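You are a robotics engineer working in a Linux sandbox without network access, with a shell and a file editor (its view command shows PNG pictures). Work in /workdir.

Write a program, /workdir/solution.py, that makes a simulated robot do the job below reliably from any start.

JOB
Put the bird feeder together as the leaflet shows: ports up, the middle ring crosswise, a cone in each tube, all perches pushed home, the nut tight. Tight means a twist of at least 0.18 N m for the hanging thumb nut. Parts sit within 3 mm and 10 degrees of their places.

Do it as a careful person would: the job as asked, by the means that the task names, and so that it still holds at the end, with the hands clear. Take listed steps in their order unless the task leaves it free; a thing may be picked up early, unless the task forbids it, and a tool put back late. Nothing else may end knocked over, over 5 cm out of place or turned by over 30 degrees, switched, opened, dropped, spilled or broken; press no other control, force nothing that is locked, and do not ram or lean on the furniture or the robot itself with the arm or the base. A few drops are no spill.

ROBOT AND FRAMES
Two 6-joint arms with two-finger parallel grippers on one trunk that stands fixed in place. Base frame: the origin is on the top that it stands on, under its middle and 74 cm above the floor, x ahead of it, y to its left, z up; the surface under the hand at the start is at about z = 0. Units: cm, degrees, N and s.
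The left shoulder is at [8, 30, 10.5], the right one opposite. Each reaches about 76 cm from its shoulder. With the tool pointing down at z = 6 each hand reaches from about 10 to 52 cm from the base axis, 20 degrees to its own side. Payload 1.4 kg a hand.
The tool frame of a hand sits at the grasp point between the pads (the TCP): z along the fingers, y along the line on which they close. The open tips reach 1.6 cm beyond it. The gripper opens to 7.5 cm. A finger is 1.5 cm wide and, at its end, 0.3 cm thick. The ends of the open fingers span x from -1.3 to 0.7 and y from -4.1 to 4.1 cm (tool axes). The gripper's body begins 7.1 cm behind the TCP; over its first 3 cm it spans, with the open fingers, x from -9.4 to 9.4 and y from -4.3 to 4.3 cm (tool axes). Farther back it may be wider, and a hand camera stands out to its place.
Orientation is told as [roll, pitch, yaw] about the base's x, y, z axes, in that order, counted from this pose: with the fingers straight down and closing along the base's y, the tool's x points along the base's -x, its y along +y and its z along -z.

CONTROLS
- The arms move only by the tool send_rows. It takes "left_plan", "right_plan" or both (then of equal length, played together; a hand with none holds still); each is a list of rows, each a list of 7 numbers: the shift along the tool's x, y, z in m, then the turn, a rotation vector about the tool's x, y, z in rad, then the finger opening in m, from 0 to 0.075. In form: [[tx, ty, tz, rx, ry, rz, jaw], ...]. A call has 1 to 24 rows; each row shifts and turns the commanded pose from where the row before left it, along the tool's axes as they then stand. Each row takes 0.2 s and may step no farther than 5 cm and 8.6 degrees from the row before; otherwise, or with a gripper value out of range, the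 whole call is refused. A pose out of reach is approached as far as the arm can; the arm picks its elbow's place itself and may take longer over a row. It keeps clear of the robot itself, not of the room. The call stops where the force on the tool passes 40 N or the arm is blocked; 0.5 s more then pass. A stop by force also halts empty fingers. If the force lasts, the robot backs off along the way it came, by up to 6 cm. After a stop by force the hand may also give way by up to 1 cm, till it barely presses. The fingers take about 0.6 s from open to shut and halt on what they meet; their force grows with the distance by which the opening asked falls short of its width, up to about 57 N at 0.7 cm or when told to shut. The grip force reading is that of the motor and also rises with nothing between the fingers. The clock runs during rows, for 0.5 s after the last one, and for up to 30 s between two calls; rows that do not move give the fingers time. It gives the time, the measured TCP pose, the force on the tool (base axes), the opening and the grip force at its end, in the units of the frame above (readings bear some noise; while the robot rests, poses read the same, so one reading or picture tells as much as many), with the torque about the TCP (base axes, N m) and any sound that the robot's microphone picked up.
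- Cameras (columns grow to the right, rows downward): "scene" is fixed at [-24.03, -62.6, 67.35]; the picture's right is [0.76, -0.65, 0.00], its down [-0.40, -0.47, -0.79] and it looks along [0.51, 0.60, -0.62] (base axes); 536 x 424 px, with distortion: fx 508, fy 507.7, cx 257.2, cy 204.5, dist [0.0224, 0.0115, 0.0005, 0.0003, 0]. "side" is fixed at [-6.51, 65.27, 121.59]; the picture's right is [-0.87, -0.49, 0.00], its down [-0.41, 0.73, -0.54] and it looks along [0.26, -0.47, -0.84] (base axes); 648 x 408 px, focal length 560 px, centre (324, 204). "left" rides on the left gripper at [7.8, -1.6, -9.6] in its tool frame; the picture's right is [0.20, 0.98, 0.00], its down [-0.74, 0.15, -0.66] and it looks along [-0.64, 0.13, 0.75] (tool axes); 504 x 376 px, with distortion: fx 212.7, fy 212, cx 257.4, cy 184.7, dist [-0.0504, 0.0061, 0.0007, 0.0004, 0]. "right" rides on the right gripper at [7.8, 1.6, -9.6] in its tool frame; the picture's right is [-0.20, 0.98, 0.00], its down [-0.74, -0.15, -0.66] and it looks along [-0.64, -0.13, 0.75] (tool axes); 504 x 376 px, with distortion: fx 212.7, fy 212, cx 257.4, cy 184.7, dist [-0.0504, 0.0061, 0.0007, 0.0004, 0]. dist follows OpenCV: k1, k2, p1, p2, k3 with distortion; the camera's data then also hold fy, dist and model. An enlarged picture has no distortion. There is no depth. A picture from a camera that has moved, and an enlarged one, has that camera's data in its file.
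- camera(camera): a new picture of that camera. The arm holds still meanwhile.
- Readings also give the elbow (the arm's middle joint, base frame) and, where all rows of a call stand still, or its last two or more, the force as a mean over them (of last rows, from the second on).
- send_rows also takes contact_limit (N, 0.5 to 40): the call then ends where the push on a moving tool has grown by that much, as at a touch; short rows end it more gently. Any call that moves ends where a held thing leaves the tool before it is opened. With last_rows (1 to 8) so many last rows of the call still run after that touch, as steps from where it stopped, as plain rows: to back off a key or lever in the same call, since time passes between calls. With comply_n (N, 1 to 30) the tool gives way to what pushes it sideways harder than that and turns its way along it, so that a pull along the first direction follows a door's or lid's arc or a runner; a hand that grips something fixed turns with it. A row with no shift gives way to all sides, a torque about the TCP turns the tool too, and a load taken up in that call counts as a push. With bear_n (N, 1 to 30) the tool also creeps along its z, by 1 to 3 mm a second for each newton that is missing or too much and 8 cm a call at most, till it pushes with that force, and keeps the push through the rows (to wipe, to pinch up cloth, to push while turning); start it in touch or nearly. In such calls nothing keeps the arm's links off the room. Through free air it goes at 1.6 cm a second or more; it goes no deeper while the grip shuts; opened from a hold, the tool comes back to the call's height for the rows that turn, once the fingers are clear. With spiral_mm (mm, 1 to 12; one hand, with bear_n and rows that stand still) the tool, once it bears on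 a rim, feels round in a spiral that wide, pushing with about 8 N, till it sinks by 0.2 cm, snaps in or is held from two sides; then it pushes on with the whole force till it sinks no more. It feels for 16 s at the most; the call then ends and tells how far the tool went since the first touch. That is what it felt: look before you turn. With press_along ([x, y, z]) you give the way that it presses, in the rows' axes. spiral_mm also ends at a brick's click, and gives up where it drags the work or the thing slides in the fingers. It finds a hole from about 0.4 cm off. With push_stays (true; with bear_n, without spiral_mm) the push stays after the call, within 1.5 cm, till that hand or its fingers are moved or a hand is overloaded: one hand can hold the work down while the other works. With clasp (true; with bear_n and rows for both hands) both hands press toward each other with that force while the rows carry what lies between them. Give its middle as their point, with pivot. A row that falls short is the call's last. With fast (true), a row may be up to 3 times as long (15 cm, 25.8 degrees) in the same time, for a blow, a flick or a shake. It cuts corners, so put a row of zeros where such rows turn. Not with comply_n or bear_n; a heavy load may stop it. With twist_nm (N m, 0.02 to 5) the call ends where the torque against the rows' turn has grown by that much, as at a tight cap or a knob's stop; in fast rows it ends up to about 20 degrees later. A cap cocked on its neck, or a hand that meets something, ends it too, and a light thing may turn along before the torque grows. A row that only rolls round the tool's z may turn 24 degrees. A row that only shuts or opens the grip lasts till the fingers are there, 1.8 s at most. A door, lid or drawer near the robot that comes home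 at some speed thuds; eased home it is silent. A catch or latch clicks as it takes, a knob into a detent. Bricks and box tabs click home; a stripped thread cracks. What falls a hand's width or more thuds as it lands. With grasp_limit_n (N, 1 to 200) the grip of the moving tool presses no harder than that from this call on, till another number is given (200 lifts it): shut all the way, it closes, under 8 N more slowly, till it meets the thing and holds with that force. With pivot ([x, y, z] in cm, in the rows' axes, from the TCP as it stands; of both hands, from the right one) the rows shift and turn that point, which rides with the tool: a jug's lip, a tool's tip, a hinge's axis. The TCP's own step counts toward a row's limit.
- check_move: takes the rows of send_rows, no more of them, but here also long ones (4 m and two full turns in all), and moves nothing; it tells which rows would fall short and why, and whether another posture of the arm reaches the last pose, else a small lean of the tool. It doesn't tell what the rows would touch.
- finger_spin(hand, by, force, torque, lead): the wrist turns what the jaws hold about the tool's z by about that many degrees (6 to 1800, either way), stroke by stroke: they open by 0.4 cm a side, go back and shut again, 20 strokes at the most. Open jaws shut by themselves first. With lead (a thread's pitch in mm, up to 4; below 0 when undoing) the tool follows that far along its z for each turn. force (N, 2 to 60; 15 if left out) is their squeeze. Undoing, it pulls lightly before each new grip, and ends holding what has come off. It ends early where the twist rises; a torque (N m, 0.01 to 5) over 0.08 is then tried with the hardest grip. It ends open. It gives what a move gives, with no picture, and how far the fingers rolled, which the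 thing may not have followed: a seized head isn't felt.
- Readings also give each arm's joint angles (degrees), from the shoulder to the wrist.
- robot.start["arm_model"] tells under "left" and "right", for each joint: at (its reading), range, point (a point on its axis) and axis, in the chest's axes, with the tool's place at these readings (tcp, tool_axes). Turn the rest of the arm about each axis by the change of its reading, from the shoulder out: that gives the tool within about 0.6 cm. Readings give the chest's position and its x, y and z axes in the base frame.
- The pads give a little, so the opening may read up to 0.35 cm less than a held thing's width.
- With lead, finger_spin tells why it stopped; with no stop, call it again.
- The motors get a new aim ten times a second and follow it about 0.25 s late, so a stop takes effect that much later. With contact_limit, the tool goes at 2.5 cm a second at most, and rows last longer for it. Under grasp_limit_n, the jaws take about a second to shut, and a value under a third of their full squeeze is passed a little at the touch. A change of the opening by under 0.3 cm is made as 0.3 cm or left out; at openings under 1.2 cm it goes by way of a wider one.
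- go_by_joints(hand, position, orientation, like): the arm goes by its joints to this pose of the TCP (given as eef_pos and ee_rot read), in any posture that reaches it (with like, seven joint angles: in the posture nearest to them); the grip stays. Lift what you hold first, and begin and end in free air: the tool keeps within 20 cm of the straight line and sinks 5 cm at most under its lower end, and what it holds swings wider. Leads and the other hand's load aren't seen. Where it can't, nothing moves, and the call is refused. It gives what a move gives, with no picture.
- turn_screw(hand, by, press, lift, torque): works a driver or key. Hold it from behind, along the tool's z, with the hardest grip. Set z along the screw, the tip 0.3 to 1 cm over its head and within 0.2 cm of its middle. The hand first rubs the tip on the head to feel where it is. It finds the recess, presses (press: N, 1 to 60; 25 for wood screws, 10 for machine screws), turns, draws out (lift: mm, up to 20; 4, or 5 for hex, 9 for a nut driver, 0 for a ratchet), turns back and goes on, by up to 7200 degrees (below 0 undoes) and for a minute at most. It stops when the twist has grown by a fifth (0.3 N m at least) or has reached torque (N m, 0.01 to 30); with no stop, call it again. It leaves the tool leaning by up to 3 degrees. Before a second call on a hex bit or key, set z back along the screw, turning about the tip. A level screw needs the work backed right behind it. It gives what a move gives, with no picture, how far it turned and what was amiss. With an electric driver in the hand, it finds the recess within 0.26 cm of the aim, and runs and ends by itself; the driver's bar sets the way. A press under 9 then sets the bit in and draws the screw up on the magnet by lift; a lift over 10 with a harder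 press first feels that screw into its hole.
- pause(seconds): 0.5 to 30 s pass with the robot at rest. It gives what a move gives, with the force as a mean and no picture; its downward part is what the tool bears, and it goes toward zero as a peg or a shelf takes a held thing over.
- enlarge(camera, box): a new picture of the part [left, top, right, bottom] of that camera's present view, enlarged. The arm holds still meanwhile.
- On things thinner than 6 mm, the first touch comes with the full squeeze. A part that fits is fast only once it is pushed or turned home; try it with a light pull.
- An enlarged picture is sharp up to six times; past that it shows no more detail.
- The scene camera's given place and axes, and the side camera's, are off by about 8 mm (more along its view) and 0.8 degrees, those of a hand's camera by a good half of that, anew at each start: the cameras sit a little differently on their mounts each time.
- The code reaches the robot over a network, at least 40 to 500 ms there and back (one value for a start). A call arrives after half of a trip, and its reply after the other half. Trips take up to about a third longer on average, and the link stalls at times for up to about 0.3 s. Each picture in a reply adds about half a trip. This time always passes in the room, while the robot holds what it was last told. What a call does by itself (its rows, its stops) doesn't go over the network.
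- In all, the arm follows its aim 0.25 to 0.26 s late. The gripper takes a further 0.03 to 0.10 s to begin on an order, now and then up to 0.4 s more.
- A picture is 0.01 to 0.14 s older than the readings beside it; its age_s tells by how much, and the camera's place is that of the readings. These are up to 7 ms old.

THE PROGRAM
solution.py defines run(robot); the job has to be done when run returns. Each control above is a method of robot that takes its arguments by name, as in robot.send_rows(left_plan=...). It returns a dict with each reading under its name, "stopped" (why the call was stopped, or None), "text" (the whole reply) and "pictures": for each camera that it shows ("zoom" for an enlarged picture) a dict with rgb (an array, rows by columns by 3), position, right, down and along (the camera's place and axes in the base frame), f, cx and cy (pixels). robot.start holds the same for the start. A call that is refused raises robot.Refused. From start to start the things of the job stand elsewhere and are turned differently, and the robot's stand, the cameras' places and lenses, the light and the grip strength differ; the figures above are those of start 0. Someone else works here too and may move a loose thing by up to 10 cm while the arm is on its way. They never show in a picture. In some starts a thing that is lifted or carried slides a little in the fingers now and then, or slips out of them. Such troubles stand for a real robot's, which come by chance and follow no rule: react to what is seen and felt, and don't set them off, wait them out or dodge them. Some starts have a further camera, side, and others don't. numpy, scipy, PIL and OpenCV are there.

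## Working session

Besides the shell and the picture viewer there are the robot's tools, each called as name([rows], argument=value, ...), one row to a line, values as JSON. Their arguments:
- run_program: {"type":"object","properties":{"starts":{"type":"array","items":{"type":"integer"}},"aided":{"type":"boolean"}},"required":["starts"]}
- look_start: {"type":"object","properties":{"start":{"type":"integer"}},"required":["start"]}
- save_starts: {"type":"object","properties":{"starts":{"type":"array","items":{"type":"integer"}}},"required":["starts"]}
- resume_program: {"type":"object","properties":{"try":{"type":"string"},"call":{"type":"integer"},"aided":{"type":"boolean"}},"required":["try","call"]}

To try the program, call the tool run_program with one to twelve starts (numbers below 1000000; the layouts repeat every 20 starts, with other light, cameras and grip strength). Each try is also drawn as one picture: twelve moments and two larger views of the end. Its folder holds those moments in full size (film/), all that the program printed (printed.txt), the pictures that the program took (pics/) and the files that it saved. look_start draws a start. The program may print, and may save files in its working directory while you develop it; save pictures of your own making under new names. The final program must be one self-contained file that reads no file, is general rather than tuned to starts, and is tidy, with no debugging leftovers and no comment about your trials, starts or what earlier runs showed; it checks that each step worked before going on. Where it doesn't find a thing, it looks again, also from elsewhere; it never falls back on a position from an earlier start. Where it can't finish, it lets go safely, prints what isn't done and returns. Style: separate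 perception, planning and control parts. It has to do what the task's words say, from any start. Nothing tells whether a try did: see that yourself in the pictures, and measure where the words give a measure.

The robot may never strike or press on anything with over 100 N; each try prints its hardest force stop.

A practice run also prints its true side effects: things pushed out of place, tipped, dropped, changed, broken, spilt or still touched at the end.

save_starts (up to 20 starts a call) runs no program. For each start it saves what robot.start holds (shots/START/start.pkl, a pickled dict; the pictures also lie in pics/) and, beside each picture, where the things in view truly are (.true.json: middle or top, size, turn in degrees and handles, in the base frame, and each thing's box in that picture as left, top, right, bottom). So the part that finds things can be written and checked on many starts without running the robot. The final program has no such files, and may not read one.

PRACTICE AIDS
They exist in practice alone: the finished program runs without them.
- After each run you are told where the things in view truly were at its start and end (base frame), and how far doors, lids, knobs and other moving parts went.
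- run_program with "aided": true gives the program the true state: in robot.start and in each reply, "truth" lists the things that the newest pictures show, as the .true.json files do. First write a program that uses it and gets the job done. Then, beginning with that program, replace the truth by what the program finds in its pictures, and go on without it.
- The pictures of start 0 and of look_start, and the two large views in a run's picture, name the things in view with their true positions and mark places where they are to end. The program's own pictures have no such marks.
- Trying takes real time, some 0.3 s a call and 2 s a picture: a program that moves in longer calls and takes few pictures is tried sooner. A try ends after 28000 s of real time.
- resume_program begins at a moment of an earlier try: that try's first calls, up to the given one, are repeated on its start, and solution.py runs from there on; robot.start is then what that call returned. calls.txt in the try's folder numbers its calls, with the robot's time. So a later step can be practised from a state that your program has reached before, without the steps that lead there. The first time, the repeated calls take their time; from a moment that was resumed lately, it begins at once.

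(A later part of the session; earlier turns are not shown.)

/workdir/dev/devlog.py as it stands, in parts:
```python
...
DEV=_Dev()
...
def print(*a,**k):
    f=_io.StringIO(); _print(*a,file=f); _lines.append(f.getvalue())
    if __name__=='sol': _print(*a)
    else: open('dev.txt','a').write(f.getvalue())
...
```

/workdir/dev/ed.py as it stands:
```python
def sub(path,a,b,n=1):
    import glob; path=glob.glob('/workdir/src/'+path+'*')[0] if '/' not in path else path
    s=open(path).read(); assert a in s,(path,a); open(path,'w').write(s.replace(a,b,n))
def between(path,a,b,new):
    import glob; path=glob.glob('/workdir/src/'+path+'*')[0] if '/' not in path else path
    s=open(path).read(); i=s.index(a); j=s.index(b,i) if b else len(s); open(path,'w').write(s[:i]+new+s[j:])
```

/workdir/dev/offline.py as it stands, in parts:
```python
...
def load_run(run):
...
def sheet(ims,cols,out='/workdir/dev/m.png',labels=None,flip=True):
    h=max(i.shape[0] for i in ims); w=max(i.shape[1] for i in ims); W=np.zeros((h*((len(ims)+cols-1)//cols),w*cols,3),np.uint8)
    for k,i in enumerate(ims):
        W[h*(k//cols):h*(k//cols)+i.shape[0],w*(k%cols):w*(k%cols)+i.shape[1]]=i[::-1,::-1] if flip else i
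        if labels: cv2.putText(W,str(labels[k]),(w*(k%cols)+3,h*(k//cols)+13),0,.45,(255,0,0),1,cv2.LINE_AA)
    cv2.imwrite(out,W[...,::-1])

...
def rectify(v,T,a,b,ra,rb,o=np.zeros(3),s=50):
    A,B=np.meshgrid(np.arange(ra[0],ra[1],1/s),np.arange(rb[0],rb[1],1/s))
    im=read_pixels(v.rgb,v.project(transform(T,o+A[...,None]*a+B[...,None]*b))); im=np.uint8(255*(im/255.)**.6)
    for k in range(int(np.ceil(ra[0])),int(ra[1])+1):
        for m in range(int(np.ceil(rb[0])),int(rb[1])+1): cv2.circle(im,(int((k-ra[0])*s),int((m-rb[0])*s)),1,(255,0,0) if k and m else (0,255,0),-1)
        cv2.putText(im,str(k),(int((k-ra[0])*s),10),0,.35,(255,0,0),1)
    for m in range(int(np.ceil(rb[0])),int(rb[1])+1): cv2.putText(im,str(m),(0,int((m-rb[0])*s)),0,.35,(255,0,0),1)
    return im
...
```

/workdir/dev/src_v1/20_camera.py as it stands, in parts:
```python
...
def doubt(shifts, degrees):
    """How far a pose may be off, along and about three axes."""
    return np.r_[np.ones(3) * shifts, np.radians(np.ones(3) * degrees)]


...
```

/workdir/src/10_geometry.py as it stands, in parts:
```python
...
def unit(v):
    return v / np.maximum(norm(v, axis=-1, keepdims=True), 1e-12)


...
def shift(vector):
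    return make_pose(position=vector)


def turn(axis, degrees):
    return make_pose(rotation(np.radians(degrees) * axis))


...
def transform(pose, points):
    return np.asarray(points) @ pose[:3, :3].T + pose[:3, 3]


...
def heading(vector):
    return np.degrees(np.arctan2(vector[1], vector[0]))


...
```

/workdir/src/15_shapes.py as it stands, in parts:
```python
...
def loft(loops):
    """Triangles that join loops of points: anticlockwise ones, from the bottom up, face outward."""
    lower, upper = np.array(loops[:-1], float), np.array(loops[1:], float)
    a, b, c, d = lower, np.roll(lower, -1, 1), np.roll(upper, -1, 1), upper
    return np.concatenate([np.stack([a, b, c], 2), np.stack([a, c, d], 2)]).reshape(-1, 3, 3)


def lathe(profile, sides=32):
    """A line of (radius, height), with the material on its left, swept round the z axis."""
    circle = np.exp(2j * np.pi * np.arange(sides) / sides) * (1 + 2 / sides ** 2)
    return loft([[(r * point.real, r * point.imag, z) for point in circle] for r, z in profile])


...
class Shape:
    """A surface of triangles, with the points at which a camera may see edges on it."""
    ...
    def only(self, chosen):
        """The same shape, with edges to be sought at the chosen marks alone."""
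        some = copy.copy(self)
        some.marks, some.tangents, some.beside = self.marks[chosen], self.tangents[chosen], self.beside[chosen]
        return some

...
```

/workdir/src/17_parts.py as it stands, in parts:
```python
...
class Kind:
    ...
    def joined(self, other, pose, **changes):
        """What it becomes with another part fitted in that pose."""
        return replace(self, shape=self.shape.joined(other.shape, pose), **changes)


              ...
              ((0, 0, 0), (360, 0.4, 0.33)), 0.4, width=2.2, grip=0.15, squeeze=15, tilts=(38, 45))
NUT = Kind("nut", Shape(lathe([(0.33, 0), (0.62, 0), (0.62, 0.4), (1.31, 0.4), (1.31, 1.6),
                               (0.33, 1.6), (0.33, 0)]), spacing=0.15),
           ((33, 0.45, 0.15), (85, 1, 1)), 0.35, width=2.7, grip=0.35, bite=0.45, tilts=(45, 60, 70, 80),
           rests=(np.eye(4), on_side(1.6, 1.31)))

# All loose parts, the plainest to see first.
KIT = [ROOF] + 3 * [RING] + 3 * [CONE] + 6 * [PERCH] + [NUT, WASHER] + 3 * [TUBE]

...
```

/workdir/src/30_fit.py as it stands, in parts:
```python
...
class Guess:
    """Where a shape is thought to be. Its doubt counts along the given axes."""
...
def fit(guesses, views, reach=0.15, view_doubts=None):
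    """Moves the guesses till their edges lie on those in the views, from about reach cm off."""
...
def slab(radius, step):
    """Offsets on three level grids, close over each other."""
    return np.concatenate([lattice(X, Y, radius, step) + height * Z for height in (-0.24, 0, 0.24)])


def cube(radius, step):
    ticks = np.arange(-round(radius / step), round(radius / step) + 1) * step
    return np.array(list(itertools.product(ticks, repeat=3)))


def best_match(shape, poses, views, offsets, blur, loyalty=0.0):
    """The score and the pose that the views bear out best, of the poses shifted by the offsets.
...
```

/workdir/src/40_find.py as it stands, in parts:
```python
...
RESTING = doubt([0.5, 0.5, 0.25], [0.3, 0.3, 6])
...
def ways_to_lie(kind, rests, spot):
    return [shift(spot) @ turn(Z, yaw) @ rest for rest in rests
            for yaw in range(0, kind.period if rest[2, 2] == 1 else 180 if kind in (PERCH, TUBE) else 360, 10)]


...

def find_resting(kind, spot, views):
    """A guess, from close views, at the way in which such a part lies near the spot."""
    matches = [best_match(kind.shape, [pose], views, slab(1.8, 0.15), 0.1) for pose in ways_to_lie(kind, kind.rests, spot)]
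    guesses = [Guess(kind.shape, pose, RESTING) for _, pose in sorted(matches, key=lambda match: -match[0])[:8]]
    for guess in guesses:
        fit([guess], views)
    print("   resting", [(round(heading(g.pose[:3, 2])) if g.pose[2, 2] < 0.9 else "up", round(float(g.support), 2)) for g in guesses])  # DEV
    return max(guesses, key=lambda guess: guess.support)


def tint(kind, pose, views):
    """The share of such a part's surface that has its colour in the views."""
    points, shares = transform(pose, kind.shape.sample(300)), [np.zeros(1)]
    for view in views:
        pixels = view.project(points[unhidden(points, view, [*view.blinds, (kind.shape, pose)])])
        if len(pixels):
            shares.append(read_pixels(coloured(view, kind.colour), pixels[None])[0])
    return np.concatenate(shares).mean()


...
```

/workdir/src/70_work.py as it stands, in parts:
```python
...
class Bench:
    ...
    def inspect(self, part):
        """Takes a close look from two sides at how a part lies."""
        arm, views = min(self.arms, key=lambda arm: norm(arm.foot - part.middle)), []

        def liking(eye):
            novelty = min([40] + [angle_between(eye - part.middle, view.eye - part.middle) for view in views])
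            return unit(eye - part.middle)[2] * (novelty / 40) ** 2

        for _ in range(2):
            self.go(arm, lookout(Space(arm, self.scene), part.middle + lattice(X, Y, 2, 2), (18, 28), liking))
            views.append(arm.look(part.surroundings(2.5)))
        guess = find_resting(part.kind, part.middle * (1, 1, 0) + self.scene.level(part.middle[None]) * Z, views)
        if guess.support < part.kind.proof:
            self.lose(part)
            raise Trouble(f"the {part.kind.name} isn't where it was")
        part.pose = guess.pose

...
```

View /workdir/dev/m.png

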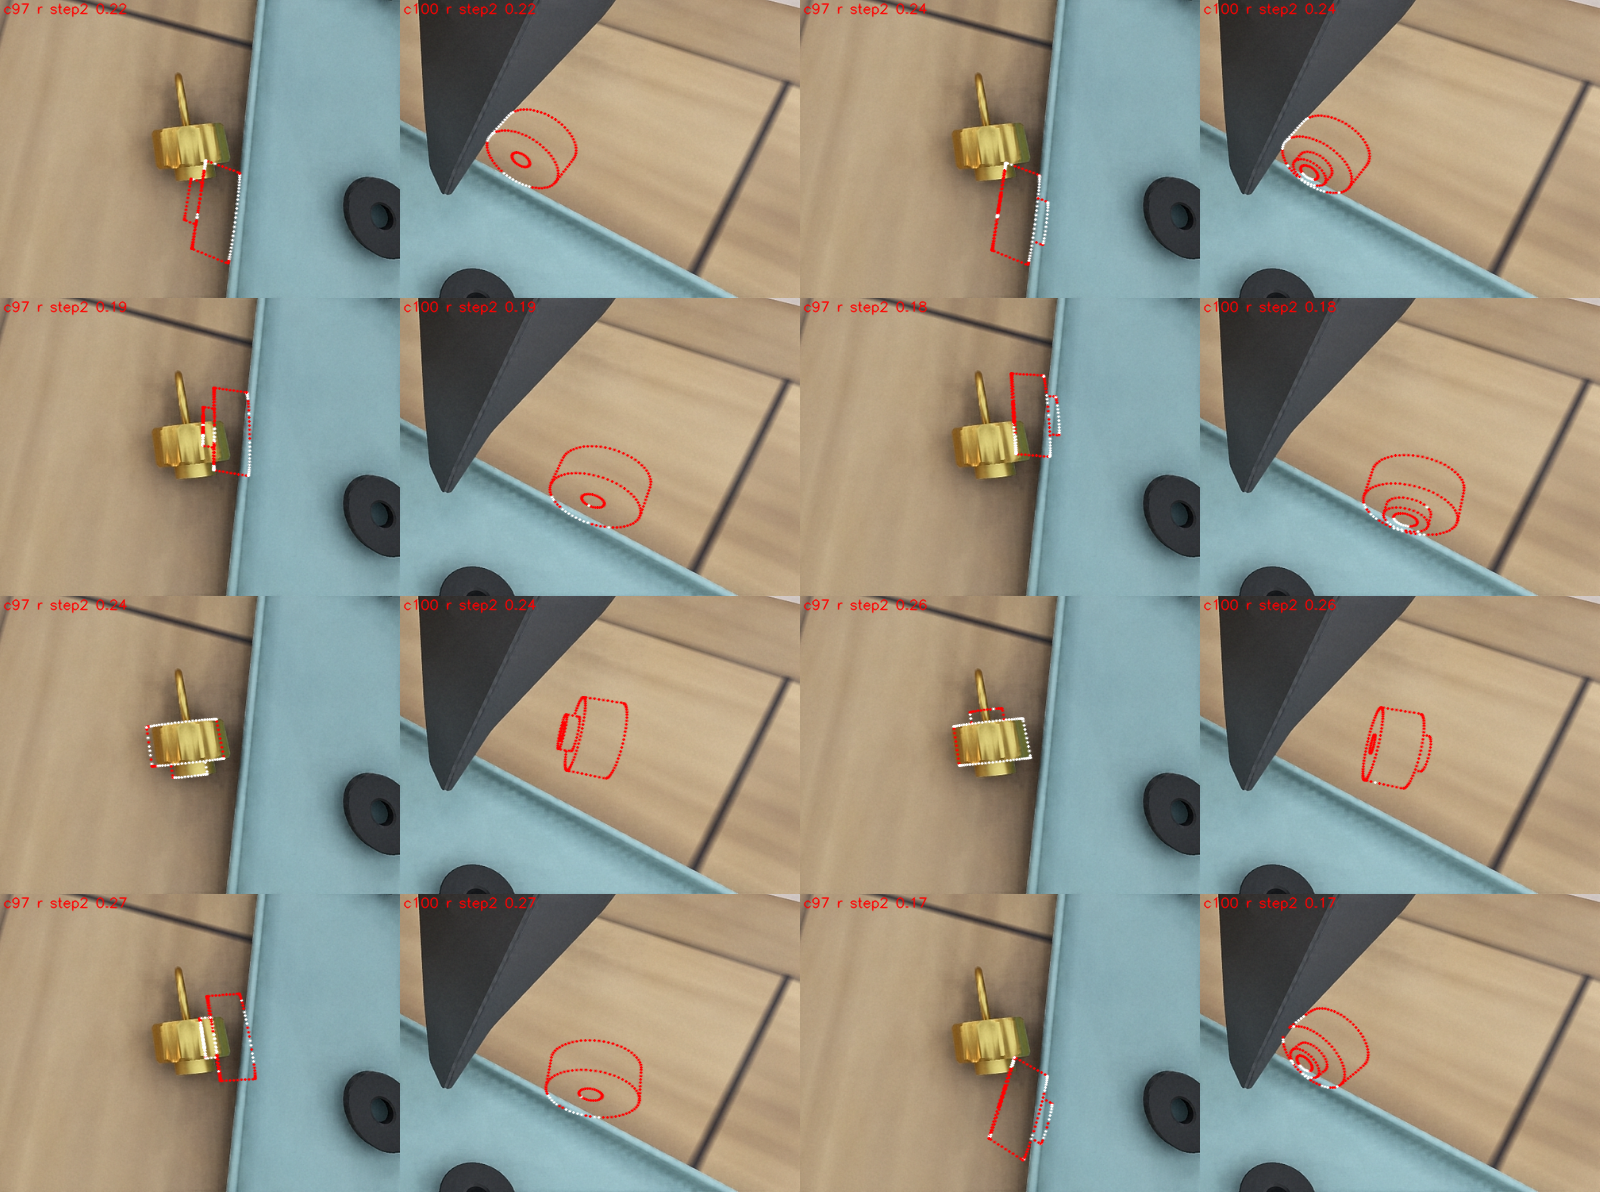

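```bash
cd /workdir/dev && cat > t35.py <<'EOF'
from offline import *
L=load_run('024_start37'); ims=[]
for r in L['fits']:
    if len(r['poses'])==1 and r['call']>180:
        for i,pose,px,su in r['views']:
            v=L['views'][i]; v.pose=pose; T=shift(r['poses'][0][:3,3])
            a=unit(np.cross(Z,T[:3,3]-v.eye))
            ims.append(rectify(v,T,a,Z,(-2,2),(-.5,3.8),s=80)[::-1])
sheet(ims,5,flip=False)
EOF
python3 t35.py
```

```text
(no output)
```

View /workdir/dev/m.png

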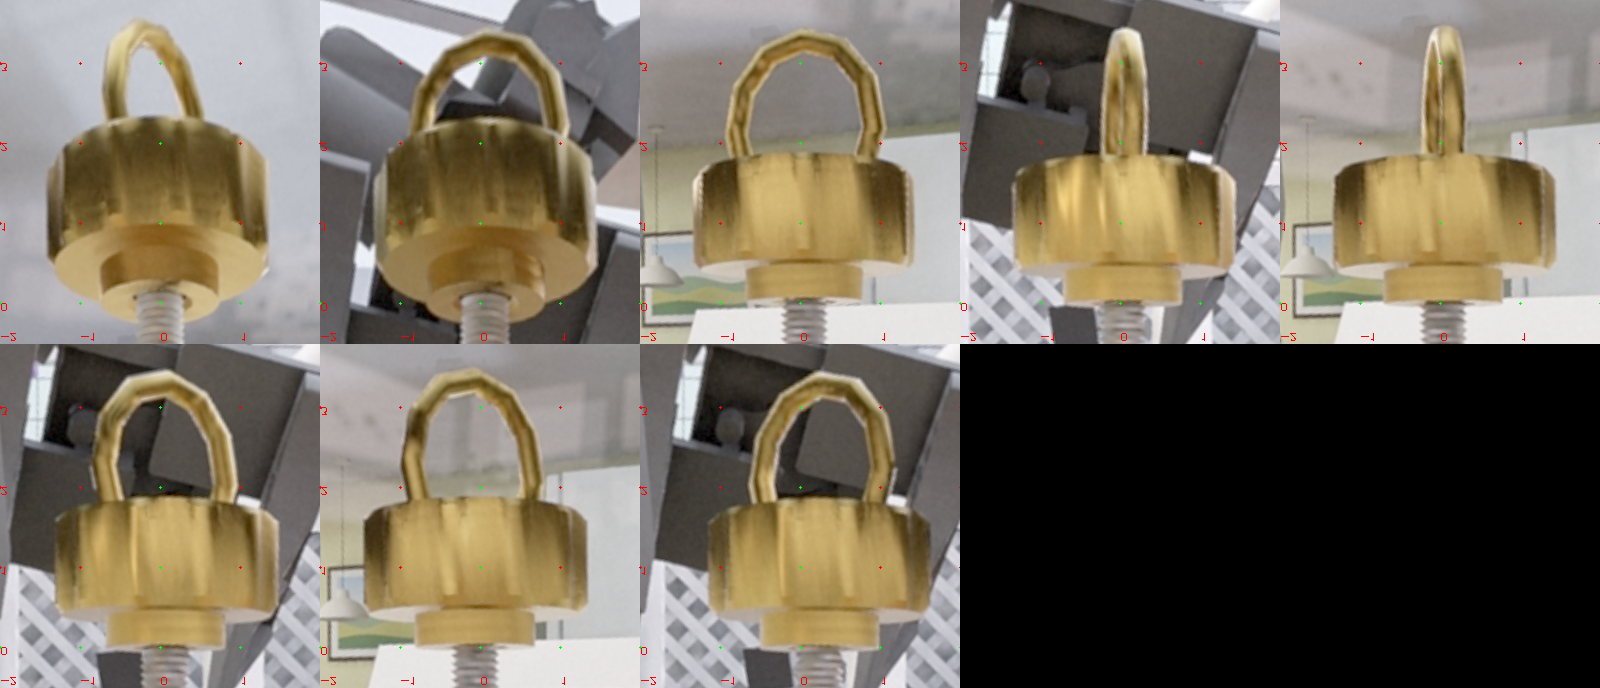

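```bash
cd /workdir/dev && cat > t36.py <<'EOF'
from offline import *
L=load_run('024_start37'); S=[]
for r in L['fits']:
    if len(r['poses'])==1 and r['call']>150: S.append((r['poses'][0],[L['views'][i] for i,*_ in r['views']]))
def ev(p):
    rb,hb,R,ht=p; sh=Shape(lathe([(0.33,0),(rb,0),(rb,hb),(R,hb),(R,ht),(0.33,ht),(0.33,0)]),spacing=.15); out=[]
    for pose,V in S:
        g=Guess(sh,pose,doubt(.3,2)); fit([g],V,.1); out.append(g.support)
    return np.mean(out)
p=np.array([.73,.45,1.33,1.68]); best=ev(p); print(ev([.62,.4,1.31,1.6]),best)
for it in range(2):
  for k in range(4):
    for d in (-.03,.03):
        while True:
            q=p.copy(); q[k]+=d; e=ev(q)
            if e>best: best,p=e,q
            else: break
  print(p,best)
EOF
python3 t36.py
```

```text
0.5293915669497574 0.527513421233281
[0.76 0.42 1.3  1.62] 0.6001286129025901
[0.73 0.39 1.3  1.59] 0.6456783306378695
```

```bash
cd /workdir/dev && cat > /tmp/p.py <<'EOF'
from ed import *
sub('17','(0.62, 0), (0.62, 0.4), (1.31, 0.4), (1.31, 1.6),','(0.72, 0), (0.72, 0.4), (1.3, 0.4), (1.3, 1.6),')
sub('17','''
# All loose parts''','''LOOP = Shape(loft([[((0.88 + 0.13 * np.cos(b)) * np.cos(a), 0.13 * np.sin(b), 2.17 + (1.08 + 0.13 * np.cos(b)) * np.sin(a))
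                    for b in np.radians(range(0, 360, 36))] for a in np.radians(range(-20, 201, 20))]))

# All loose parts''')
between('40','def find_resting','def tint','''def loop_score(pose, views):
    """How well the views show the wire loop on a nut in that pose."""
    whole = NUT.shape.joined(LOOP)
    loop = whole.only(whole.marks[:, 2] > NUT.height + 0.5)
    return best_match(loop, [pose @ turn(Z, roll) for roll in range(0, 180, 10)], views, cube(0.1, 0.1), 0.05)[0]


def find_loose_nut(spot, views):
    """A guess, from close views, at the way in which the nut lies near the spot."""
    matches = [best_match(NUT.shape, [pose], views, slab(1.8, 0.15), 0.1) for pose in ways_to_lie(NUT, NUT.rests, spot)]
    guesses = [Guess(NUT.shape, pose, RESTING) for _, pose in sorted(matches, key=lambda match: -match[0])[:8]]
    for guess in guesses:
        fit([guess], views)
    best = max(guesses, key=lambda guess: guess.support)
    flipped = Guess(NUT.shape, best.pose @ shift(2 * Z) @ turn(X, 180), RESTING)
    fit([flipped], views)
    print("   resting", [(round(heading(g.pose[:3, 2])) if abs(g.pose[2, 2]) < 0.9 else "up", round(float(g.support), 2), round(float(loop_score(g.pose, views)), 2)) for g in (best, flipped)])  # DEV
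    return max(best, flipped, key=lambda guess: guess.support + loop_score(guess.pose, views))


''')
sub('70','find_resting(part.kind, part.middle','find_loose_nut(part.middle')
EOF
PYTHONPATH=. python3 /tmp/p.py; cat > t37.py <<'EOF'
from offline import *
for s in (21,22,28,33,37):
    L=load_run(f'022_start{s}'); seen=set(); print(s)
    for r in L['fits']:
        if len(r['poses'])==1 and len(r['views'])==2 and r['tag']=='step2' and r['call'] not in seen and r['poses'][0][2,3]<3:
            seen.add(r['call']); V=[L['views'][i] for i,*_ in r['views']]; m=transform(r['poses'][0],NUT.middle)
            find_loose_nut(np.r_[m[:2],.4*(m[2]>1.5 or r['poses'][0][2,2]>.9)],V)
        if len(r['poses'])==1 and len(r['views'])==1 and r['tag']=='step2' and r['poses'][0][2,3]>3:
            V=[L['views'][r['views'][0][0]]]; print('     held',r['call'],loop_score(r['poses'][0],V),loop_score(r['poses'][0]@shift(2*Z)@turn(X,180),V))
EOF
python3 t37.py
```

```text
21
   resting [(-42, 0.65, 0.74), (138, 0.46, 0.04)]
     held 106 0.6066869535740135 0.10143317737865455
     held 111 0.6052678437974216 0.09282782719591687
   resting [(-30, 0.69, 0.75), (150, 0.55, 0.08)]
     held 133 0.7577133473287692 0.04924396536773148
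     held 144 0.8388964695474458 0.33651242904370887
22
   resting [(29, 0.71, 0.53), (-151, 0.64, 0.1)]
     held 115 0.024450484306944895 0.758147038890995
     held 119 0.14655291342721824 0.7690886891636807
   resting [(95, 0.71, 0.63), (-85, 0.52, 0.03)]
     held 137 0.6307512653277725 0.07721460808005863
     held 149 0.6705385409374027 0.1111488001260978
28
   resting [(-49, 0.74, 0.78), (131, 0.57, 0.01)]
     held 109 0.7594111458618303 0.04298636540275028
     held 118 0.5072859665035482 0.20956587885686054
33
   resting [(-40, 0.67, 0.64), (141, 0.6, 0.17)]
     held 108 0.04840458702289557 0.8300591731629995
37
   resting [(46, 0.74, 0.84), (-134, 0.51, 0.07)]
     held 103 0.7780837677935175 0.044051537721504046
     held 117 0.7629145164472592 0.2749291942799502
```

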